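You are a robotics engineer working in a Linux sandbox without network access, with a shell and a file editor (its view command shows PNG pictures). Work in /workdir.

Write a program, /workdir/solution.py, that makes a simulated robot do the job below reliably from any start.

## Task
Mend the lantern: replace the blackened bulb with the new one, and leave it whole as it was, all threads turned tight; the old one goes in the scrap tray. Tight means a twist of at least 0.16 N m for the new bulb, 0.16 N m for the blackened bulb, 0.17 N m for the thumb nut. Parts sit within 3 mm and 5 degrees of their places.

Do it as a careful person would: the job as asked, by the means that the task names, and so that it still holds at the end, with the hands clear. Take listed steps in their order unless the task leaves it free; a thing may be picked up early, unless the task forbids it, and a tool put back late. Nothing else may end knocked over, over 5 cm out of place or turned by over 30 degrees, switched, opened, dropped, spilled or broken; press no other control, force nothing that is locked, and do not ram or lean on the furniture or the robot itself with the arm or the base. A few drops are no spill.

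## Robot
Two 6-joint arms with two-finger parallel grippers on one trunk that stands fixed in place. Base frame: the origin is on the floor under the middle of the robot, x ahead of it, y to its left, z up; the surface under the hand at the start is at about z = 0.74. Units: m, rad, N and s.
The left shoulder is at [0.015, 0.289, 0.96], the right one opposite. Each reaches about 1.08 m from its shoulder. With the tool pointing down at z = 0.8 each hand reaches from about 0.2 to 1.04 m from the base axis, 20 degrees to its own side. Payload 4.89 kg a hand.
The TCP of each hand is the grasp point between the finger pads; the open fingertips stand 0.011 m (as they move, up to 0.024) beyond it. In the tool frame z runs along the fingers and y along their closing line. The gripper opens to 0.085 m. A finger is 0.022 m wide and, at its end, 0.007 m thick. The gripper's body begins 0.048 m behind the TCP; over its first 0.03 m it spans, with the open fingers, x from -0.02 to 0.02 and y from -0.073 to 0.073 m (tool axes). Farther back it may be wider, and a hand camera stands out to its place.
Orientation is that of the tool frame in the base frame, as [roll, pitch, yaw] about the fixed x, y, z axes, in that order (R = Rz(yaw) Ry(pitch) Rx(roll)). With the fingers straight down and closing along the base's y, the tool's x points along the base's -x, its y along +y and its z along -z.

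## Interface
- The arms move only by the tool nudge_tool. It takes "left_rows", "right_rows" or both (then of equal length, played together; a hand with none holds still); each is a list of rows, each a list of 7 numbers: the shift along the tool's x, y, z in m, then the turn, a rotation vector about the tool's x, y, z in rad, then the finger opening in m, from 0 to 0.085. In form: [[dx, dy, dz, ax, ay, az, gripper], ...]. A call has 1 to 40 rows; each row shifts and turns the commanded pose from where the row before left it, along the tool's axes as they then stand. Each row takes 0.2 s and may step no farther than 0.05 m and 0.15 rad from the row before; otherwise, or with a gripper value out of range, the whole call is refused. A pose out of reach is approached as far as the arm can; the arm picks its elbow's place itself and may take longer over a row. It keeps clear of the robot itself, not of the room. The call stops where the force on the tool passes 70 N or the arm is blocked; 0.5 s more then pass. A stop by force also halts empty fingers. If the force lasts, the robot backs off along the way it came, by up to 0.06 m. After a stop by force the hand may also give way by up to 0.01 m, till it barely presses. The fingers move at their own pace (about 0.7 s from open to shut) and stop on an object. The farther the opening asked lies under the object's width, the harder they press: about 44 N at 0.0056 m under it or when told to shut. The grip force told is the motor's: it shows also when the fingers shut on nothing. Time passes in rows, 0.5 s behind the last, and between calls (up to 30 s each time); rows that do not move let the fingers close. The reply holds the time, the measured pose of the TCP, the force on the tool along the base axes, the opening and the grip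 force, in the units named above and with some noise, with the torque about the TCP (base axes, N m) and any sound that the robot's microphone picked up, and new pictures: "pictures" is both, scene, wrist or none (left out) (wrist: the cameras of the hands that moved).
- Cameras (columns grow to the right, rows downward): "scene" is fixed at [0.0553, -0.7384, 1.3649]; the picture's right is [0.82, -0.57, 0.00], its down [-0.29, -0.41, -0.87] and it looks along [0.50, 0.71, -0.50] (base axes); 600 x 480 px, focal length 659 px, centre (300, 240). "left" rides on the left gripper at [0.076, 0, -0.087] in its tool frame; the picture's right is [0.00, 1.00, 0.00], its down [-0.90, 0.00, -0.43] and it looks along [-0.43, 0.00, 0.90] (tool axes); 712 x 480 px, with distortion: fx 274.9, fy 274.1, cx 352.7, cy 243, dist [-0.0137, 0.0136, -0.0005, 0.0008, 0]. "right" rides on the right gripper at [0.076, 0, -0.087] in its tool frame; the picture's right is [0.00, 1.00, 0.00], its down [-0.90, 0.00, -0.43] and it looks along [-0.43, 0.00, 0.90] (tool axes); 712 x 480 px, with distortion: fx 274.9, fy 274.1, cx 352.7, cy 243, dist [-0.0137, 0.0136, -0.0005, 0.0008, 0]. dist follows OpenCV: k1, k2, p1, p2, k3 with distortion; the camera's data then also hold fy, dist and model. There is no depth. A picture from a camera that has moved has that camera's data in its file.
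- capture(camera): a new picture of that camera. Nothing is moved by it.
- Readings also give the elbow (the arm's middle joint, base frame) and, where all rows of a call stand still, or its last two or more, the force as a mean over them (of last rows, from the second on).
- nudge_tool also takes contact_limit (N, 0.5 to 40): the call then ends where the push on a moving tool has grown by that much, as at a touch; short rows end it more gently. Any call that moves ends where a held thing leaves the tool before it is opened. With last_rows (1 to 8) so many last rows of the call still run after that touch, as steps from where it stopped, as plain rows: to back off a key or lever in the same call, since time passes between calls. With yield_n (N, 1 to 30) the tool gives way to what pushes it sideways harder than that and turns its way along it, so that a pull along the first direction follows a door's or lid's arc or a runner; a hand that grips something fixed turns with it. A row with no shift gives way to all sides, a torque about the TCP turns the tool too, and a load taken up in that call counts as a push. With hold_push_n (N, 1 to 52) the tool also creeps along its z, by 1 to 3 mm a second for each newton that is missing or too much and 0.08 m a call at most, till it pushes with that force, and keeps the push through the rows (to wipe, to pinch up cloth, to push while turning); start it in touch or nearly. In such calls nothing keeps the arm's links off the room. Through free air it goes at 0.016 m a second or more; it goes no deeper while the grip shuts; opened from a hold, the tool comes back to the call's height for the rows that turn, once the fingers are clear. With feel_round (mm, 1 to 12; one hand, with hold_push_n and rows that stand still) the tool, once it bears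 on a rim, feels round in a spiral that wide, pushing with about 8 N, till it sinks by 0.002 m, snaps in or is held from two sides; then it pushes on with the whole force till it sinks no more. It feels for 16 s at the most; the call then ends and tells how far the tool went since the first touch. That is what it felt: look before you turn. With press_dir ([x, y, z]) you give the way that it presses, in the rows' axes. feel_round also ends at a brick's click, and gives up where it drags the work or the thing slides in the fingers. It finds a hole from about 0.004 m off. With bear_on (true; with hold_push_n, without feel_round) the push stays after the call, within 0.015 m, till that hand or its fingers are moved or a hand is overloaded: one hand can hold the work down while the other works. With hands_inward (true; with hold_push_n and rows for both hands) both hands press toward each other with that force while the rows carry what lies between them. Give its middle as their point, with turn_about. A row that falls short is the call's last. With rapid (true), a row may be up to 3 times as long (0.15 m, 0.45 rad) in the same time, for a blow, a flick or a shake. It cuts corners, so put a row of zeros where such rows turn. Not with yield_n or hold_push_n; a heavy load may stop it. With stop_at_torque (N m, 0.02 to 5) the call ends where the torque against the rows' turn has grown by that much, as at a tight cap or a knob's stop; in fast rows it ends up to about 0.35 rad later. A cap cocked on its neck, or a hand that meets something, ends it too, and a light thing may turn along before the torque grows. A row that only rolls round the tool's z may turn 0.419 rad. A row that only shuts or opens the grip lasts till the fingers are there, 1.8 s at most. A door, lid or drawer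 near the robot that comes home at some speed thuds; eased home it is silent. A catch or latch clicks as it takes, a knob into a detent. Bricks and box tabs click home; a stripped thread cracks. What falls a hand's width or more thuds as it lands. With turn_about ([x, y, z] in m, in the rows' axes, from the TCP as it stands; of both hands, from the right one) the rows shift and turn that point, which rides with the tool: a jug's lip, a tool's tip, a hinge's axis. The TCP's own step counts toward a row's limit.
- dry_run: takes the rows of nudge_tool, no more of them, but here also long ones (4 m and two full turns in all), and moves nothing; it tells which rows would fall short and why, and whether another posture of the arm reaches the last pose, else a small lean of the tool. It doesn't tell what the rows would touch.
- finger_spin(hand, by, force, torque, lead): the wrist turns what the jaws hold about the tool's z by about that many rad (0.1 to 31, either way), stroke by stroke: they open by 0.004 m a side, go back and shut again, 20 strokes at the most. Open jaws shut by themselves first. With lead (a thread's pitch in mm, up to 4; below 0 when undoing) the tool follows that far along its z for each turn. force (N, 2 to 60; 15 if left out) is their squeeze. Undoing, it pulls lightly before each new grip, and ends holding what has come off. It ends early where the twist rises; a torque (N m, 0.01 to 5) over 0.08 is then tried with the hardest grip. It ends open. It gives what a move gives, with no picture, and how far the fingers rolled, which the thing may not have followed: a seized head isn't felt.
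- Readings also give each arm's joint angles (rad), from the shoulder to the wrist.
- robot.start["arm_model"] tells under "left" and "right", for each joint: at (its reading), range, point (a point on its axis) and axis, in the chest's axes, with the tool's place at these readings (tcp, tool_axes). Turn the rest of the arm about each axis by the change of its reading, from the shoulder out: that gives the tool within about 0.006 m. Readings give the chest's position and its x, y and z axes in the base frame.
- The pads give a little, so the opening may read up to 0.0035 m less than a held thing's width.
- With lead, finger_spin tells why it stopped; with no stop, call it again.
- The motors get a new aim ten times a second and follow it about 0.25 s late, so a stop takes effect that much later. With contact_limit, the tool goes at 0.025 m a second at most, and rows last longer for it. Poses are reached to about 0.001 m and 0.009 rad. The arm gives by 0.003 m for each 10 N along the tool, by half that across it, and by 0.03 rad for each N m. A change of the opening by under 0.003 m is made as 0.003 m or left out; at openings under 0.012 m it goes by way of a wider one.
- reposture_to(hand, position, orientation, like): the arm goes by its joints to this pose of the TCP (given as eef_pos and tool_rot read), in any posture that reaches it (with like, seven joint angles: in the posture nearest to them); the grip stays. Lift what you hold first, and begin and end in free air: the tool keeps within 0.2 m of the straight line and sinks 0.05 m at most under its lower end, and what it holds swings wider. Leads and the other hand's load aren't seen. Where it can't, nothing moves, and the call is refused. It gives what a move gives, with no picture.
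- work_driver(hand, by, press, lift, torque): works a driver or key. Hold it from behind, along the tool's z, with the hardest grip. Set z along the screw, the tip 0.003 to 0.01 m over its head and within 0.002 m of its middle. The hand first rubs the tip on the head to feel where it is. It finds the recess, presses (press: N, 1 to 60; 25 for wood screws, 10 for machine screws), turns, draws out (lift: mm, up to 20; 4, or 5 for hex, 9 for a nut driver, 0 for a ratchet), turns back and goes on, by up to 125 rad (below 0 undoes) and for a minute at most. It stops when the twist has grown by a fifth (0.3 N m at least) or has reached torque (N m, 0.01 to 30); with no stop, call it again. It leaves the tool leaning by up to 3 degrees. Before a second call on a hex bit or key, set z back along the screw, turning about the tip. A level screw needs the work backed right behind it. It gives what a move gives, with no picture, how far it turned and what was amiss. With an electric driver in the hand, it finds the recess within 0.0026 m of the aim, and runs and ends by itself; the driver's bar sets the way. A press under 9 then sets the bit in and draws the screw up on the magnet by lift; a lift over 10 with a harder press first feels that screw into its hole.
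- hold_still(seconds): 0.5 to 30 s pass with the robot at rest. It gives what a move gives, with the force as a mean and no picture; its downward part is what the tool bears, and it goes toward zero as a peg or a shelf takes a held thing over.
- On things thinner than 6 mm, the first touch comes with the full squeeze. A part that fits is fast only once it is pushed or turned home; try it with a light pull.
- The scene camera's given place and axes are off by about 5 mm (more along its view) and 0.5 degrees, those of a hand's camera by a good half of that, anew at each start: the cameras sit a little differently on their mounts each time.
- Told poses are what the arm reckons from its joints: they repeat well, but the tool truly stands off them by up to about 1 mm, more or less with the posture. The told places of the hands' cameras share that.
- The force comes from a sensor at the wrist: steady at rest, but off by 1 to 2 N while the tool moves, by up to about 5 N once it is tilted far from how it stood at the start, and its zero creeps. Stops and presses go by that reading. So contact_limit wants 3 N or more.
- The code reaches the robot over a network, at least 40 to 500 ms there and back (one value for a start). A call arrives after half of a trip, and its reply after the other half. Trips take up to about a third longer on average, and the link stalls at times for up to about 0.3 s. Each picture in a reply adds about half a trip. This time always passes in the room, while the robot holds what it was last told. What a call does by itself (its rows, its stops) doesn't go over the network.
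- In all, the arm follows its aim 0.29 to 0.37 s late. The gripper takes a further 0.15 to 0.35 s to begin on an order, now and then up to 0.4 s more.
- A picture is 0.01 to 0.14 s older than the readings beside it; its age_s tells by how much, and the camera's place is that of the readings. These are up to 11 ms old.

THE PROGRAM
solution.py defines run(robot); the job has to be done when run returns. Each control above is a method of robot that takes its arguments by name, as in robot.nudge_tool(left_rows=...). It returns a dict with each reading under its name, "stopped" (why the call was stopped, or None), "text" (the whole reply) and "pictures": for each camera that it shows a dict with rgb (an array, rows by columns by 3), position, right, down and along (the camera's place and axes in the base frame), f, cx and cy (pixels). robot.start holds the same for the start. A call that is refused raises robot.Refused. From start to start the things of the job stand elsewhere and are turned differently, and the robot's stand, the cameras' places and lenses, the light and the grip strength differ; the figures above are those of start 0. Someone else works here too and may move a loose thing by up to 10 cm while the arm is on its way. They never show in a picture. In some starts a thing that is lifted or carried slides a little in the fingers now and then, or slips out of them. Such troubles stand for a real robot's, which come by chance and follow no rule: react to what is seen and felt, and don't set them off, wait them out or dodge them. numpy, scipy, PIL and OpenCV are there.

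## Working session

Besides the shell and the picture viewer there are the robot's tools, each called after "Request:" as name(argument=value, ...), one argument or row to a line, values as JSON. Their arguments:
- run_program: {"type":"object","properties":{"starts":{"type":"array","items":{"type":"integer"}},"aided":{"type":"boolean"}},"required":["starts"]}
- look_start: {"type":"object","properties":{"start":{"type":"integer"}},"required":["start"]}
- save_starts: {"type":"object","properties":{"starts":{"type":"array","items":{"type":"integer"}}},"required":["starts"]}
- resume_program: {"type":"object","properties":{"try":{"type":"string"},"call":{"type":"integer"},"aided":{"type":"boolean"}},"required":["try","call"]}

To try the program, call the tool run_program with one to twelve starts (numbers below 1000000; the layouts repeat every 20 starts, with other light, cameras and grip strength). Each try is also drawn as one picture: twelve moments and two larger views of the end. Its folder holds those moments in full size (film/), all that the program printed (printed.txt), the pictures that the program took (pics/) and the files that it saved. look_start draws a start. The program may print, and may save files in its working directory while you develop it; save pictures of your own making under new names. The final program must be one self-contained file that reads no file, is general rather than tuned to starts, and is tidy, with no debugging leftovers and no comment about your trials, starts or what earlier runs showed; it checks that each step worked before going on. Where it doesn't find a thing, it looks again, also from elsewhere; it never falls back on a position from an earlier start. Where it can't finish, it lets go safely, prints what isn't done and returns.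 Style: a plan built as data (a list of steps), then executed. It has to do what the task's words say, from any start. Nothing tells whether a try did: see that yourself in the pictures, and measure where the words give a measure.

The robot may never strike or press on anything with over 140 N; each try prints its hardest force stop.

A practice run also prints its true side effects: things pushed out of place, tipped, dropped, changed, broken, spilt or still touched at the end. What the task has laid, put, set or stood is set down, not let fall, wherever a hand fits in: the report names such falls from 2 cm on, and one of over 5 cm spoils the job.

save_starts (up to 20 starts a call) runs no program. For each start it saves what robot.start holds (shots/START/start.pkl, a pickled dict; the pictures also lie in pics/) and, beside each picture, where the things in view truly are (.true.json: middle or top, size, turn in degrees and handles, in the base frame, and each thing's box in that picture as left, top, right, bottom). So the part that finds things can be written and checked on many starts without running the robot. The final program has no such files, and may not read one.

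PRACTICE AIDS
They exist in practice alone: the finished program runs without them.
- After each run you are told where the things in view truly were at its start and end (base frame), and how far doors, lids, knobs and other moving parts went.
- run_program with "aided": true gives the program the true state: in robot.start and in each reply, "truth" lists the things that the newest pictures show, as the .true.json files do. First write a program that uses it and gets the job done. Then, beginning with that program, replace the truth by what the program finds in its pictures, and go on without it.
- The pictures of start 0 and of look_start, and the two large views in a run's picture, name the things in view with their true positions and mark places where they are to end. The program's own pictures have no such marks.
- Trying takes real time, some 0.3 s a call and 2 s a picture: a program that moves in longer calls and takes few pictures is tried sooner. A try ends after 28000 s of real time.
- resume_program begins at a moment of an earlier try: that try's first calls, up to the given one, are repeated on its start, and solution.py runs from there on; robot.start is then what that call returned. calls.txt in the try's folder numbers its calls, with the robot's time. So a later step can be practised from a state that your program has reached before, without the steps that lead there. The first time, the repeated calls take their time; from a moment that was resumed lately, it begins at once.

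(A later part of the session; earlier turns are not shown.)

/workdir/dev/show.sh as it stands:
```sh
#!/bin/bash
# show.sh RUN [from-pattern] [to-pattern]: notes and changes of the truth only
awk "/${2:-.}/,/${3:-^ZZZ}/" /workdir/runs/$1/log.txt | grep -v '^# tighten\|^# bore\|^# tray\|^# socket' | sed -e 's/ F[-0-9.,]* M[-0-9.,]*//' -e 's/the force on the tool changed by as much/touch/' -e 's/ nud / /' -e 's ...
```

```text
start 140: the program ran to its end; ended at 1240 s after 660 calls; force stops 0; side effects: none; picture: runs/026_start140/film.png
truly, at the start (base frame, m): caged glass middle [0.563, -0.06, 0.824], turned -90.0 degrees; new bulb middle [0.392, -0.011, 0.781], turned -73.0 degrees; thumb nut middle [0.563, 0.002, 0.782], turned -90.0 degrees; thumb nut middle [0.563, -0.122, 0.782], turned -90.0 degrees; blackened bulb middle [0.563, -0.06, 0.807], turned -90.0 degrees; scrap tray top [0.528, -0.23, 0.744], turned 90.0 degrees; green bus bar middle [0.588, -0.355, 0.747], turned 0.0 degrees; brown bus bar middle [0.588, -0.395, 0.747], turned 0.0 degrees; socket lid middle [0.672, 0.245, 0.794], turned to -0.0 degrees (shut 0.0, open 115.0); scrap tray middle [0.528, -0.23, 0.757], turned -90.0 degrees; blue bus bar middle [0.588, -0.435, 0.747], turned 0.0 degrees; strip gland middle [0.528, -0.487, 0.752], turned -180.0 degrees; green sample socket middle [0.668, 0.245, 0.768], turned -90.0 degrees; cartridge fuse middle [0.733, -0.41, 0.76], turned -90.0 degrees; brown mailer right inner wall middle [0.493, 0.267, 0.741], turned to 0.0 degrees (shut 90.0, open 0.0); fuse block middle [0.733, -0.41, 0.747], turned -90.0 degrees
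truly, at the end (base frame, m): caged glass middle [0.562, -0.06, 0.824], turned -90.0 degrees; new bulb middle [0.563, -0.06, 0.807], turned -176.0 degrees; thumb nut middle [0.563, 0.002, 0.782], turned -11.0 degrees; thumb nut middle [0.563, -0.122, 0.782], turned -47.0 degrees; blackened bulb middle [0.529, -0.23, 0.781], turned 84.0 degrees; scrap tray top [0.528, -0.23, 0.744], turned 90.0 degrees; brown mailer left outer wall middle [0.493, 0.598, 0.741], turned to -0.0 degrees (shut 90.0, open 0.0); brown mailer front wall middle [0.405, 0.47, 0.741], turned to 0.0 degrees (shut 90.0, open 0.0); brown mailer middle [0.493, 0.47, 0.741], turned -90.0 degrees; brown mailer left back ear middle [0.58, 0.584, 0.741], turned to 0.0 degrees (shut 90.0, open 0.0); bulb holder middle [0.401, -0.039, 0.75], turned -73.0 degrees; brown mailer back wall middle [0.582, 0.47, 0.741], turned to -0.0 degrees (shut 90.0, open 0.0); brown mailer right front ear middle [0.406, 0.356, 0.741], turned to -0.0 degrees (shut 90.0, open 0.0); brown mailer right outer wall middle [0.493, 0.342, 0.741], turned to -0.0 degrees (shut 90.0, open 0.0); brown mailer left lid wing middle [0.668, 0.578, 0.741], turned to 0.0 degrees (shut 90.0, open 0.0); red sample socket middle [0.668, 0.695, 0.768], turned -90.0 degrees
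truly, parts that move: socket lid turns from 0 (shut) to 115 (open) degrees: -0 at the start, -0 to -0 on the way, -0 at the end; brown mailer right inner wall turns from 90 (shut) to 0 (open) degrees: 0 at the start, 0 to 0 on the way, 0 at the end; brown mailer front wall turns from 90 (shut) to 0 (open) degrees: 0 at the start, 0 to 0 on the way, 0 at the end; brown mailer left outer wall turns from 90 (shut) to 0 (open) degrees: -0 at the start, -0 to -0 on the way, -0 at the end; brown mailer left back ear turns from 90 (shut) to 0 (open) degrees: 0 at the start, 0 to 0 on the way, 0 at the end; brown mailer right front ear turns from 90 (shut) to 0 (open) degrees: -0 at the start, -0 to -0 on the way, -0 at the end; brown mailer back wall turns from 90 (shut) to 0 (open) degrees: -0 at the start, -0 to -0 on the way, -0 at the end; brown mailer right outer wall turns from 90 (shut) to 0 (open) degrees: -0 at the start, -0 to -0 on the way, -0 at the end
Trying to take the right nut off: test drop
Trying to take the cage off: test drop
Trying to screw the left nut on: the nut is not where it was
Trying to screw the right nut on: test drop
The lantern is mended.

start 141: the program ran to its end; ended at 1087 s after 512 calls; force stops 0; side effects: none; picture: runs/026_start141/film.png
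truly, at the start (base frame, m): caged glass middle [0.713, 0.14, 0.824], turned -90.0 degrees; new bulb middle [0.608, 0.275, 0.781], turned -81.0 degrees; thumb nut middle [0.713, 0.202, 0.782], turned -90.0 degrees; thumb nut middle [0.713, 0.078, 0.782], turned -90.0 degrees; blackened bulb middle [0.713, 0.14, 0.807], turned -90.0 degrees; scrap tray top [0.678, -0.03, 0.744], turned 90.0 degrees; scrap tray middle [0.678, -0.03, 0.757], turned -90.0 degrees; green bus bar middle [0.738, -0.155, 0.747], turned 0.0 degrees; socket lid middle [0.822, 0.445, 0.794], turned to -0.0 degrees (shut 0.0, open 115.0); brown mailer right inner wall middle [0.643, 0.467, 0.741], turned to 0.0 degrees (shut 90.0, open 0.0); brown bus bar middle [0.738, -0.195, 0.747], turned 0.0 degrees; strip gland middle [0.678, -0.287, 0.752], turned -180.0 degrees; brown mailer right wall top middle [0.643, 0.504, 0.741], turned to 0.0 degrees (shut 90.0, open 0.0); blue bus bar middle [0.738, -0.235, 0.747], turned 0.0 degrees; brown mailer right outer wall middle [0.643, 0.542, 0.741], turned to -0.0 degrees (shut 90.0, open 0.0); green sample socket middle [0.818, 0.445, 0.768], turned -90.0 degrees
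truly, at the end (base frame, m): caged glass middle [0.582, 0.096, 0.794], turned -90.0 degrees; new bulb middle [0.608, 0.275, 0.781], turned -81.0 degrees; thumb nut middle [0.713, 0.275, 0.747], turned 26.0 degrees; thumb nut middle [0.569, -0.028, 0.747], turned -145.0 degrees; blackened bulb middle [0.68, -0.02, 0.764], turned 119.0 degrees; scrap tray top [0.678, -0.029, 0.744], turned 90.0 degrees; green bus bar middle [0.738, -0.155, 0.747], turned 0.0 degrees; brown bus bar middle [0.738, -0.195, 0.747], turned 0.0 degrees; blue bus bar middle [0.738, -0.235, 0.747], turned 0.0 degrees; strip gland middle [0.678, -0.287, 0.752], turned -180.0 degrees; scrap tray middle [0.678, -0.029, 0.757], turned -90.0 degrees; cartridge fuse middle [0.883, -0.21, 0.76], turned -90.0 degrees; fuse block middle [0.883, -0.21, 0.747], turned -90.0 degrees; terminal block middle [0.673, -0.365, 0.747], turned -90.0 degrees; rocker switch middle [0.673, -0.42, 0.753], turned -90.0 degrees; strip base middle [0.768, -0.435, 0.769], turned -90.0 degrees
truly, parts that move: socket lid turns from 0 (shut) to 115 (open) degrees: -0 at the start, -0 to -0 on the way, -0 at the end; brown mailer right inner wall turns from 90 (shut) to 0 (open) degrees: 0 at the start, 0 to 0 on the way, 0 at the end; brown mailer right wall top turns from 90 (shut) to 0 (open) degrees: 0 at the start, 0 to 0 on the way, 0 at the end; brown mailer right outer wall turns from 90 (shut) to 0 (open) degrees: -0 at the start, -0 to -0 on the way, -0 at the end; brown mailer right front ear turns from 90 (shut) to 0 (open) degrees: -0 at the start, -0 to -0 on the way, -0 at the end; brown mailer right back ear turns from 90 (shut) to 0 (open) degrees: 0 at the start, 0 to 0 on the way, 0 at the end; brown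 mailer right lid wing turns from 90 (shut) to 0 (open) degrees: 0 at the start, 0 to 0 on the way, 0 at the end; brown mailer lid turns from 90 (shut) to 0 (open) degrees: -0 at the start, -0 to -0 on the way, -0 at the end
Trying to take the left nut off: test drop
Trying to put the blackened bulb in the tray: test drop
Trying to put the blackened bulb in the tray: the blackened bulb is nowhere to be seen
Trying to put the blackened bulb in the tray: the blackened bulb is nowhere to be seen
Trying to put the blackened bulb in the tray: the blackened bulb is nowhere to be seen
Trying to put the blackened bulb in the tray: the blackened bulb is nowhere to be seen
Trying to put the blackened bulb in the tray: the blackened bulb is nowhere to be seen
Trying to put the blackened bulb in the tray: the blackened bulb is nowhere to be seen
Trying to put the blackened bulb in the tray: the blackened bulb is nowhere to be seen
Not done: put the blackened bulb in the tray; screw the new bulb in; put the cage on; screw the left nut on; screw the right nut on; see that the blackened bulb is still in the tray; draw the hand clear

start 142: the program ran to its end; ended at 1843 s after 803 calls; force stops 0; side effects: none; picture: runs/026_start142/film.png
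truly, at the start (base frame, m): caged glass middle [0.663, 0.04, 0.824], turned -90.0 degrees; new bulb middle [0.567, 0.17, 0.781], turned -95.0 degrees; thumb nut middle [0.663, 0.102, 0.782], turned -90.0 degrees; thumb nut middle [0.663, -0.022, 0.782], turned -90.0 degrees; blackened bulb middle [0.663, 0.04, 0.807], turned -90.0 degrees; scrap tray top [0.648, -0.106, 0.744], turned 84.0 degrees; socket lid middle [0.772, 0.345, 0.794], turned to -0.0 degrees (shut 0.0, open 115.0); green sample socket middle [0.768, 0.345, 0.768], turned -90.0 degrees; brown mailer right inner wall middle [0.593, 0.367, 0.741], turned to 0.0 degrees (shut 90.0, open 0.0); bulb holder middle [0.565, 0.14, 0.75], turned -95.0 degrees; brown mailer right wall top middle [0.593, 0.404, 0.741], turned to 0.0 degrees (shut 90.0, open 0.0); brown mailer right back ear middle [0.68, 0.456, 0.741], turned to 0.0 degrees (shut 90.0, open 0.0); brown mailer right outer wall middle [0.593, 0.442, 0.741], turned to -0.0 degrees (shut 90.0, open 0.0); brown mailer right lid wing middle [0.768, 0.462, 0.741], turned to 0.0 degrees (shut 90.0, open 0.0); brown mailer right front ear middle [0.506, 0.456, 0.741], turned to -0.0 degrees (shut 90.0, open 0.0); scrap tray middle [0.648, -0.106, 0.757], turned -96.0 degrees
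truly, at the end (base frame, m): caged glass middle [0.663, 0.039, 0.824], turned -90.0 degrees; new bulb middle [0.663, 0.04, 0.807], turned 157.0 degrees; thumb nut middle [0.663, 0.102, 0.782], turned 47.0 degrees; thumb nut middle [0.663, -0.022, 0.782], turned -115.0 degrees; blackened bulb middle [0.658, -0.129, 0.781], turned 85.0 degrees; scrap tray top [0.657, -0.129, 0.744], turned 94.0 degrees; rocker switch middle [0.623, -0.52, 0.753], turned -90.0 degrees; bulb holder middle [0.565, 0.14, 0.75], turned -95.0 degrees; terminal block middle [0.623, -0.465, 0.747], turned -90.0 degrees; scrap tray middle [0.657, -0.129, 0.757], turned -86.0 degrees; strip gland middle [0.628, -0.387, 0.752], turned -180.0 degrees; strip base middle [0.718, -0.535, 0.769], turned -90.0 degrees; lantern leaflet middle [0.937, 0.02, 0.873], turned -87.0 degrees
truly, parts that move: socket lid turns from 0 (shut) to 115 (open) degrees: -0 at the start, -0 to -0 on the way, -0 at the end; brown mailer right inner wall turns from 90 (shut) to 0 (open) degrees: 0 at the start, 0 to 0 on the way, 0 at the end; brown mailer right wall top turns from 90 (shut) to 0 (open) degrees: 0 at the start, 0 to 0 on the way, 0 at the end; brown mailer right back ear turns from 90 (shut) to 0 (open) degrees: 0 at the start, 0 to 0 on the way, 0 at the end; brown mailer right outer wall turns from 90 (shut) to 0 (open) degrees: -0 at the start, -0 to -0 on the way, -0 at the end; brown mailer right lid wing turns from 90 (shut) to 0 (open) degrees: 0 at the start, 0 to 0 on the way, 0 at the end; brown mailer right front ear turns from 90 (shut) to 0 (open) degrees: -0 at the start, -0 to -0 on the way, -0 at the end; brown mailer lid turns from 90 (shut) to 0 (open) degrees: -0 at the start,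 -0 to -0 on the way, -0 at the end
Trying to take the cage off: test drop
Trying to screw the left nut on: test drop
Trying to screw the left nut on: the nut is not where it was
Trying to screw the right nut on: test drop
The lantern is mended.

start 147: the program ran to its end; ended at 1594 s after 768 calls; force stops 0; side effects: none; picture: runs/026_start147/film.png
truly, at the start (base frame, m): caged glass middle [0.563, 0.09, 0.824], turned -90.0 degrees; new bulb middle [0.466, 0.097, 0.781], turned -102.0 degrees; thumb nut middle [0.563, 0.152, 0.782], turned -90.0 degrees; thumb nut middle [0.563, 0.028, 0.782], turned -90.0 degrees; blackened bulb middle [0.563, 0.09, 0.807], turned -90.0 degrees; scrap tray top [0.6, -0.062, 0.744], turned -80.0 degrees; socket lid middle [0.672, 0.395, 0.794], turned to -0.0 degrees (shut 0.0, open 115.0); green sample socket middle [0.668, 0.395, 0.768], turned -90.0 degrees; green bus bar middle [0.588, -0.205, 0.747], turned 0.0 degrees; brown bus bar middle [0.588, -0.245, 0.747], turned 0.0 degrees; scrap tray middle [0.6, -0.062, 0.757], turned 100.0 degrees; blue bus bar middle [0.588, -0.285, 0.747], turned 0.0 degrees; cartridge fuse middle [0.733, -0.26, 0.76], turned -90.0 degrees; brown mailer right lid wing middle [0.668, 0.512, 0.741], turned to 0.0 degrees (shut 90.0, open 0.0); strip gland middle [0.528, -0.337, 0.752], turned -180.0 degrees; brown mailer right back ear middle [0.58, 0.506, 0.741], turned to 0.0 degrees (shut 90.0, open 0.0)
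truly, at the end (base frame, m): caged glass middle [0.563, 0.09, 0.824], turned -90.0 degrees; new bulb middle [0.563, 0.09, 0.807], turned -5.0 degrees; thumb nut middle [0.563, 0.152, 0.782], turned -90.0 degrees; thumb nut middle [0.563, 0.028, 0.782], turned -145.0 degrees; blackened bulb middle [0.6, -0.063, 0.781], turned 85.0 degrees; scrap tray top [0.601, -0.063, 0.744], turned -79.0 degrees; rocker switch middle [0.523, -0.47, 0.753], turned -90.0 degrees; terminal block middle [0.523, -0.415, 0.747], turned -90.0 degrees; bulb holder middle [0.459, 0.068, 0.75], turned -102.0 degrees; strip base middle [0.618, -0.485, 0.769], turned -90.0 degrees; strip gland middle [0.528, -0.337, 0.752], turned -180.0 degrees; scrap tray middle [0.601, -0.063, 0.757], turned 101.0 degrees; strip hood middle [0.733, -0.485, 0.759], turned -90.0 degrees; neutral bar middle [0.513, -0.875, 0.751], turned -90.0 degrees; blue bus bar middle [0.588, -0.285, 0.747], turned 0.0 degrees; lantern leaflet middle [0.812, 0.121, 0.873], turned -93.0 degrees
truly, parts that move: socket lid turns from 0 (shut) to 115 (open) degrees: -0 at the start, -0 to -0 on the way, -0 at the end; brown mailer right lid wing turns from 90 (shut) to 0 (open) degrees: 0 at the start, 0 to 0 on the way, 0 at the end; brown mailer right back ear turns from 90 (shut) to 0 (open) degrees: 0 at the start, 0 to 0 on the way, -0 at the end; brown mailer right inner wall turns from 90 (shut) to 0 (open) degrees: 0 at the start, 0 to 0 on the way, -0 at the end; brown mailer right wall top turns from 90 (shut) to 0 (open) degrees: 0 at the start, 0 to 0 on the way, -0 at the end; brown mailer right outer wall turns from 90 (shut) to 0 (open) degrees: -0 at the start, -0 to -0 on the way, -0 at the end; brown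 mailer right front ear turns from 90 (shut) to 0 (open) degrees: -0 at the start, -0 to -0 on the way, -0 at the end; brown mailer back wall turns from 90 (shut) to 0 (open) degrees: -0 at the start, -0 to -0 on the way, -0 at the end
Trying to take the left nut off: test drop
Trying to take the left nut off: stopped in row 6 (left hand): the held thing left the tool; the commanded pose is now the measured one
Trying to screw the new bulb in: test drop
Trying to screw the right nut on: test drop
The lantern is mended.

start 150: the program ran to its end; ended at 1885 s after 850 calls; force stops 0; side effects: none; picture: runs/026_start150/film.png
truly, at the start (base frame, m): caged glass middle [0.613, 0.04, 0.824], turned -90.0 degrees; new bulb middle [0.494, 0.129, 0.781], turned -103.0 degrees; thumb nut middle [0.613, 0.102, 0.782], turned -90.0 degrees; thumb nut middle [0.613, -0.022, 0.782], turned -90.0 degrees; blackened bulb middle [0.613, 0.04, 0.807], turned -90.0 degrees; scrap tray top [0.65, -0.113, 0.744], turned -89.0 degrees; socket lid middle [0.722, 0.345, 0.794], turned to -0.0 degrees (shut 0.0, open 115.0); green sample socket middle [0.718, 0.345, 0.768], turned -90.0 degrees; brown mailer right inner wall middle [0.543, 0.367, 0.741], turned to 0.0 degrees (shut 90.0, open 0.0); brown mailer right wall top middle [0.543, 0.404, 0.741], turned to 0.0 degrees (shut 90.0, open 0.0); brown mailer right back ear middle [0.63, 0.456, 0.741], turned to 0.0 degrees (shut 90.0, open 0.0); brown mailer right outer wall middle [0.543, 0.442, 0.741], turned to -0.0 degrees (shut 90.0, open 0.0); brown mailer right lid wing middle [0.718, 0.462, 0.741], turned to 0.0 degrees (shut 90.0, open 0.0); green bus bar middle [0.638, -0.255, 0.747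], turned 0.0 degrees; scrap tray middle [0.65, -0.113, 0.757], turned 91.0 degrees; brown bus bar middle [0.638, -0.295, 0.747], turned 0.0 degrees
truly, at the end (base frame, m): caged glass middle [0.613, 0.04, 0.824], turned -90.0 degrees; new bulb middle [0.613, 0.04, 0.807], turned -61.0 degrees; thumb nut middle [0.613, 0.102, 0.782], turned 83.0 degrees; thumb nut middle [0.613, -0.022, 0.782], turned -66.0 degrees; blackened bulb middle [0.651, -0.113, 0.781], turned 83.0 degrees; scrap tray top [0.65, -0.113, 0.744], turned -89.0 degrees; rocker switch middle [0.573, -0.52, 0.753], turned -90.0 degrees; bulb holder middle [0.487, 0.1, 0.75], turned -103.0 degrees; terminal block middle [0.573, -0.465, 0.747], turned -90.0 degrees; strip gland middle [0.578, -0.387, 0.752], turned -180.0 degrees; strip base middle [0.668, -0.535, 0.769], turned -90.0 degrees; scrap tray middle [0.65, -0.113, 0.757], turned 91.0 degrees; neutral bar middle [0.563, -0.925, 0.751], turned -90.0 degrees; blue bus bar middle [0.638, -0.335, 0.747], turned 0.0 degrees
truly, parts that move: socket lid turns from 0 (shut) to 115 (open) degrees: -0 at the start, -0 to -0 on the way, -0 at the end; brown mailer right inner wall turns from 90 (shut) to 0 (open) degrees: 0 at the start, 0 to 0 on the way, 0 at the end; brown mailer right wall top turns from 90 (shut) to 0 (open) degrees: 0 at the start, 0 to 0 on the way, 0 at the end; brown mailer right back ear turns from 90 (shut) to 0 (open) degrees: 0 at the start, 0 to 0 on the way, 0 at the end; brown mailer right outer wall turns from 90 (shut) to 0 (open) degrees: -0 at the start, -0 to -0 on the way, -0 at the end; brown mailer right lid wing turns from 90 (shut) to 0 (open) degrees: 0 at the start, 0 to 0 on the way, 0 at the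 end; brown mailer back wall turns from 90 (shut) to 0 (open) degrees: -0 at the start, -0 to -0 on the way, -0 at the end; brown mailer lid turns from 90 (shut) to 0 (open) degrees: -0 at the start, -0 to -0 on the way, -0 at the end
Trying to take the left nut off: test drop
Trying to screw the new bulb in: test drop
Trying to screw the left nut on: test drop
Trying to screw the left nut on: stopped in row 2 (left hand): the held thing left the tool; the commanded pose is now the measured one
The lantern is mended.

start 153: the program ran to its end; ended at 1505 s after 676 calls; force stops 0; side effects: none; picture: runs/026_start153/film.png
truly, at the start (base frame, m): caged glass middle [0.563, 0.04, 0.824], turned -90.0 degrees; new bulb middle [0.386, 0.05, 0.781], turned -99.0 degrees; thumb nut middle [0.563, 0.102, 0.782], turned -90.0 degrees; thumb nut middle [0.563, -0.022, 0.782], turned -90.0 degrees; blackened bulb middle [0.563, 0.04, 0.807], turned -90.0 degrees; scrap tray top [0.528, -0.13, 0.744], turned 90.0 degrees; scrap tray middle [0.528, -0.13, 0.757], turned -90.0 degrees; green bus bar middle [0.588, -0.255, 0.747], turned 0.0 degrees; brown bus bar middle [0.588, -0.295, 0.747], turned 0.0 degrees; blue bus bar middle [0.588, -0.335, 0.747], turned 0.0 degrees; socket lid middle [0.672, 0.345, 0.794], turned to -0.0 degrees (shut 0.0, open 115.0); bulb holder middle [0.381, 0.02, 0.75], turned -99.0 degrees; strip gland middle [0.528, -0.387, 0.752], turned -180.0 degrees; brown mailer right inner wall middle [0.493, 0.367, 0.741], turned to 0.0 degrees (shut 90.0, open 0.0); cartridge fuse middle [0.733, -0.31, 0.76], turned -90.0 degrees; green sample socket middle [0.668, 0.345, 0.768], turned -90.0 degrees
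truly, at the end (base frame, m): caged glass middle [0.459, 0.12, 0.794], turned -90.0 degrees; new bulb middle [0.36, 0.114, 0.76], turned -163.0 degrees; thumb nut middle [0.58, 0.198, 0.747], turned -71.0 degrees; thumb nut middle [0.452, -0.036, 0.747], turned -146.0 degrees; blackened bulb middle [0.525, -0.13, 0.781], turned 77.0 degrees; scrap tray top [0.528, -0.13, 0.744], turned 90.0 degrees; brown bus bar middle [0.588, -0.295, 0.747], turned 0.0 degrees; green bus bar middle [0.588, -0.255, 0.747], turned 0.0 degrees; blue bus bar middle [0.588, -0.335, 0.747], turned 0.0 degrees; strip gland middle [0.528, -0.387, 0.752], turned -180.0 degrees; rocker switch middle [0.523, -0.52, 0.753], turned -90.0 degrees; scrap tray middle [0.528, -0.13, 0.757], turned -90.0 degrees; cartridge fuse middle [0.733, -0.31, 0.76], turned -90.0 degrees; terminal block middle [0.523, -0.465, 0.747], turned -90.0 degrees; fuse block middle [0.733, -0.31, 0.747], turned -90.0 degrees; strip base middle [0.618, -0.535, 0.769], turned -90.0 degrees
truly, parts that move: socket lid turns from 0 (shut) to 115 (open) degrees: -0 at the start, -0 to -0 on the way, -0 at the end; brown mailer right inner wall turns from 90 (shut) to 0 (open) degrees: 0 at the start, 0 to 0 on the way, 0 at the end; brown mailer right wall top turns from 90 (shut) to 0 (open) degrees: 0 at the start, 0 to 0 on the way, 0 at the end; brown mailer right outer wall turns from 90 (shut) to 0 (open) degrees: -0 at the start, -0 to -0 on the way, -0 at the end; brown mailer right back ear turns from 90 (shut) to 0 (open) degrees: 0 at the start, 0 to 0 on the way, 0 at the end; brown mailer right lid wing turns from 90 (shut) to 0 (open) degrees: 0 at the start, 0 to 0 on the way, 0 at the end; brown mailer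 lid turns from 90 (shut) to 0 (open) degrees: -0 at the start, -0 to -0 on the way, -0 at the end; brown mailer right front ear turns from 90 (shut) to 0 (open) degrees: -0 at the start, -0 to -0 on the way, -0 at the end
Trying to take the left nut off: stopped in row 2 (left hand): the held thing left the tool; the commanded pose is now the measured one
Trying to take the left nut off: the hand met something at the thumb nut
Trying to take the left nut off: the hand met something at the thumb nut
Trying to take the cage off: test drop
Trying to put the blackened bulb in the tray: test drop
Trying to screw the new bulb in: test drop
Trying to screw the new bulb in: the bulb does not go onto its thread
Trying to screw the new bulb in: the new bulb is nowhere to be seen
Trying to screw the new bulb in: the new bulb is nowhere to be seen
Trying to screw the new bulb in: the new bulb is nowhere to be seen
Trying to screw the new bulb in: the new bulb is nowhere to be seen
Trying to screw the new bulb in: the new bulb is nowhere to be seen
Trying to screw the new bulb in: the new bulb is nowhere to be seen
Not done: screw the new bulb in; put the cage on; screw the left nut on; screw the right nut on; see that the blackened bulb is still in the tray; draw the hand clear
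```

```bash
cd /workdir
for s in 136 137 138 139 141 153; do echo "=== $s"; dev/show.sh 026_start$s 'STEP put the blackened' 'STEP screw the new' | grep -A14 -B2 'DROP' | cut -c1-130; done
```

```text
=== 136
245 t554 567.4,-229.7,927.6 y0.00 w0.044 g32.7 O(568,-229,907,84,0)
247 t557 528.4,-229.8,927.9 y-0.00 w0.058 g0.2 heard: thud O(553,-231,781,81,0)
# DROP at [ 528. -230. 928.]
# TROUBLE put the blackened bulb in the tray : test drop
# STEP put the blackened bulb in the tray
# pose [ 553.635 -229.825 795.5 ] 0.744 0 -180 [0.767 0.698 0.668 0.690]
# free 0.0
# grip ((0.015), Grip(position=array([ 0.553, -0.229, 0.808 ]), yaw=(0.0), pitch=-0.0, turn=0.0, opening=0.063))
271 t598 553.4,-229.9,808.2 y0.00 w0.044 g32.3 O(553,-230,781,81,0)
272 t600 contact=12 553.5,-230.0,837.8 y0.00 w0.044 g32.3 O(553,-230,811,81,0)
273 t602 553.8,-230.1,927.4 y0.00 w0.044 g32.9 O(553,-230,900,81,0)
274 t603 569.4,-230.0,928.1 y0.00 w0.044 g32.8 O(569,-230,901,81,0)
275 t604 569.4,-230.1,928.0 y0.00 w0.044 g32.9 O(568,-230,901,81,0)
276 t606 528.3,-229.5,928.3 y0.00 w0.044 g32.6 O(527,-230,901,81,1)
277 t608 528.6,-230.0,837.9 y-0.00 w0.044 g32.5 O(528,-230,811,81,1)
278 t610 contact=4 528.4,-230.3,808.2 y-0.00 w0.044 g33.3 STOP touch O(528,-230,781,81,1)
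279 t611 contact=4 528.4,-230.3,808.2 y-0.00 w0.044 g32.9 STOP touch O(528,-230,781,80,1)
=== 137
394 t810 578.0,-79.9,874.8 y0.00 w0.058 g0.0 heard: thud O(578,-81,781,82,2)
395 t811 578.1,-79.8,874.6 y0.00 w0.0 g30.1 O(578,-80,781,82,0)
# DROP at [578. -80. 875.]
# TROUBLE put the blackened bulb in the tray : test drop
# STEP put the blackened bulb in the tray
# pose [576.788 -79.862 795.5 ] 0.744 0 -180 [0.782 0.692 0.657 0.704 ]
# free 0.0
# grip ((0.015), Grip(position=array([ 0.576, -0.079, 0.808 ]), yaw=(0.0), pitch=-0.0, turn=0.0, opening=0.063))
417 t846 contact=12 576.7,-79.9,838.1 y-0.00 w0.044 g37.8 O(578,-80,810,82,0)
418 t848 576.6,-79.9,928.3 y-0.00 w0.044 g38.1 O(578,-80,901,82,0)
419 t849 618.1,-80.4,928.2 y0.01 w0.044 g37.5 O(619,-80,900,83,0)
421 t852 578.0,-80.1,928.5 y-0.00 w0.044 g37.7 O(579,-80,901,82,1)
422 t854 578.7,-80.3,838.1 y-0.00 w0.044 g37.8 O(580,-80,810,82,0)
423 t856 contact=4 578.2,-80.0,808.7 y-0.00 w0.044 g37.9 STOP touch O(579,-80,781,82,0)
424 t857 contact=4 578.2,-80.0,808.7 y-0.00 w0.044 g38.0 STOP touch
# in tray [(0.875, array([ 0.581, -0.079, 0.784 ]))]
# STEP screw the new bulb in
=== 138
240 t525 527.9,-179.4,856.2 y-0.00 w0.058 g0.1 heard: thud O(505,-180,764,126,77) T(527,-181,757,-90,0)
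241 t526 528.0,-179.5,856.2 y-0.00 w0.0 g35.4 O(503,-178,764,127,77)
# DROP at [ 528. -180. 856.]
# TROUBLE put the blackened bulb in the tray : test drop
# STEP put the blackened bulb in the tray
# pose [ 492.609 -180.859 766.486] 0.744 180 -180 [0.656 0.545 0.511 0.472]
# TROUBLE put the blackened bulb in the tray : the blackened bulb is nowhere to be seen
# STEP put the blackened bulb in the tray
# pose [ 492.609 -180.859 766.486] 0.744 180 -180 [0.668 0.54 0.512 0.473]
# TROUBLE put the blackened bulb in the tray : the blackened bulb is nowhere to be seen
# STEP put the blackened bulb in the tray
# pose [ 492.609 -180.859 766.486] 0.744 180 -180 [0.670 0.537 0.51 0.476]
# TROUBLE put the blackened bulb in the tray : the blackened bulb is nowhere to be seen
# STEP put the blackened bulb in the tray
# pose [ 492.609 -180.859 766.486] 0.744 180 -180 [0.670 0.533 0.502 0.472]
# pose [ 837.110 -136.824 791.5 ] 0.74 0 -180 [0.161 0.233 0.206 ]
# TROUBLE put the blackened bulb in the tray : the blackened bulb is nowhere to be seen
=== 139
290 t608 527.9,-30.1,927.9 y-0.00 w0.044 g43.7 O(527,-29,907,85,0)
291 t610 527.3,-31.1,874.2 y-0.00 w0.058 g0.0 heard: thud O(526,-29,781,80,0)
# DROP at [528. -31. 874.]
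# TROUBLE put the blackened bulb in the tray : test drop
# STEP put the blackened bulb in the tray
# pose [527.012 -28.903 795.5 ] 0.744 0 -180 [0.754 0.665 0.662 0.686]
# free 0.0
# grip ((0.015), Grip(position=array([ 0.527 , -0.028, 0.808 ]), yaw=(0.0), pitch=-0.0, turn=0.0, opening=0.063))
313 t646 526.7,-28.7,808.2 y0.00 w0.044 g43.8 O(526,-28,781,80,0)
314 t648 contact=12 527.0,-28.8,838.4 y0.00 w0.044 g42.5 O(526,-28,811,80,0)
315 t650 527.3,-29.1,927.7 y0.00 w0.044 g43.6 O(527,-29,900,80,0)
316 t651 569.3,-30.1,927.7 y-0.00 w0.044 g43.5 O(569,-30,900,80,0)
318 t653 528.5,-30.6,928.9 y0.00 w0.044 g43.1 O(528,-30,902,80,0)
319 t655 529.0,-30.6,837.9 y-0.00 w0.044 g43.2 O(528,-30,811,80,0)
320 t657 contact=4 528.5,-30.3,808.4 y-0.00 w0.044 g44.0 STOP touch O(528,-30,781,80,0)
321 t658 contact=4 528.5,-30.2,808.4 y-0.00 w0.044 g43.4 STOP touch
# in tray [(0.873, array([ 0.527, -0.032, 0.784 ]))]
=== 141
241 t579 679.9,-30.3,837.2 y-0.00 w0.058 g0.1 O(685,-22,764,134,77) T(678,-29,757,-90,0)
242 t581 679.9,-30.3,837.2 y-0.00 w0.0 g34.8 O(680,-20,764,119,77)
# DROP at [680. -30. 837.]
# TROUBLE put the blackened bulb in the tray : test drop
# STEP put the blackened bulb in the tray
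# pose [684.103 -12.487 766.486] 0.744 180 -180 [0.668 0.515 0.52 0.664 ]
# TROUBLE put the blackened bulb in the tray : the blackened bulb is nowhere to be seen
# STEP put the blackened bulb in the tray
# pose [682.244 -12.487 766.486] 0.744 180 -180 [0.673 0.520 0.511 0.658]
# TROUBLE put the blackened bulb in the tray : the blackened bulb is nowhere to be seen
# STEP put the blackened bulb in the tray
# pose [682.244 -12.487 766.486] 0.744 180 -180 [0.658 0.517 0.513 0.652]
# TROUBLE put the blackened bulb in the tray : the blackened bulb is nowhere to be seen
# STEP put the blackened bulb in the tray
# pose [684.103 -12.487 766.486] 0.744 180 -180 [0.677 0.520 0.516 0.656]
# TROUBLE put the blackened bulb in the tray : the blackened bulb is nowhere to be seen
# STEP put the blackened bulb in the tray
=== 153
362 t878 568.8,-130.6,927.8 y0.01 w0.044 g44.1 O(569,-131,907,83,0)
363 t879 528.3,-129.5,928.2 y-0.00 w0.058 g0.1 O(541,-130,781,77,0)
# DROP at [ 528. -130. 928.]
# TROUBLE put the blackened bulb in the tray : test drop
# STEP put the blackened bulb in the tray
# pose [ 542.357 -129.562 795.5 ] 0.744 0 -180 [0.780 0.693 0.671 0.720]
# free 0.0
# grip ((0.015), Grip(position=array([ 0.542, -0.129, 0.808 ]), yaw=(0.0), pitch=-0.0, turn=0.0, opening=0.063))
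385 t924 542.5,-130.5,808.7 y0.00 w0.043 g44.3 O(541,-131,781,77,0)
386 t926 contact=12 542.7,-129.8,838.5 y0.00 w0.043 g44.7 O(541,-130,811,77,0)
387 t928 541.9,-129.4,927.9 y0.00 w0.043 g44.7 O(540,-129,900,77,0)
388 t930 569.7,-130.3,928.5 y0.00 w0.043 g44.2 O(568,-130,901,77,0)
390 t933 528.0,-129.5,928.3 y-0.01 w0.043 g44.0 O(526,-130,901,77,1)
391 t935 527.4,-130.4,837.4 y0.00 w0.043 g44.4 O(526,-131,810,77,0)
392 t938 contact=4 527.0,-130.2,808.7 y0.00 w0.043 g44.8 STOP touch O(525,-130,781,77,0)
393 t939 contact=4 527.0,-130.2,808.7 y0.00 w0.043 g44.3 STOP touch
# in tray [(0.893, array([ 0.526, -0.128, 0.784 ]))]
```

```bash
cd /workdir && ls && wc -l src/*.py && cat dev/build.sh dev/show.sh dev/sum.sh
```

```text
dev
pics
runs
shots
solution.py
src
start0
   92 src/a_head.py
  452 src/b_see.py
  174 src/c_move.py
  133 src/d_thread.py
  159 src/e_layout.py
  521 src/f_job.py
 1531 total
#!/bin/bash
cd /workdir
if [ "$1" = dev ]; then cat src/[a-z]_*.py dev/rec.py $2 > solution.py
else cat src/[a-z]_*.py | grep -v '#dev$' > solution.py; fi
python -c "import ast;ast.parse(open('solution.py').read())" && wc -l solution.py
#!/bin/bash
# show.sh RUN [from-pattern] [to-pattern]: notes and changes of the truth only
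awk "/${2:-.}/,/${3:-^ZZZ}/" /workdir/runs/$1/log.txt | grep -v '^# tighten\|^# bore\|^# tray\|^# socket' | sed -e 's/ F[-0-9.,]* M[-0-9.,]*//' -e 's/the force on the tool changed by as much/touch/' -e 's/ nud / /' -e 's/np.float64//g' -e 's/\(\.[0-9][0-9][0-9]\)[0-9]*/\1/g' -e 's/SLIP\[[^]]*\]->\[[^]]*\],/SL/' | grep '^#\|[CNOn](\|STOP' | tr -s ' ' | cut -c1-${W:-140}
#!/bin/bash
for d in /workdir/runs/$1_start*; do echo "== ${d##*/}"
grep -o 'SLIP.*' $d/log.txt | tr '\n' ' '; grep -h '^# \(TROUBLE\|rim\)' $d/log.txt | cut -c1-110; grep -h 'heard\|sound' $d/log.txt | cut -c1-20,90-220 | head -3
awk '/^# tighten/{t=t" "$3} /^# tight /{print "tight",$3,":",substr(t,length(t)-24); t=""}' $d/log.txt | tr '\n' ';'; echo
[ -n "$2" ] && grep -h "^# \($2\)" $d/log.txt | cut -c3-60 | tr -s ' ' | tr '\n' ';' && echo
done
```

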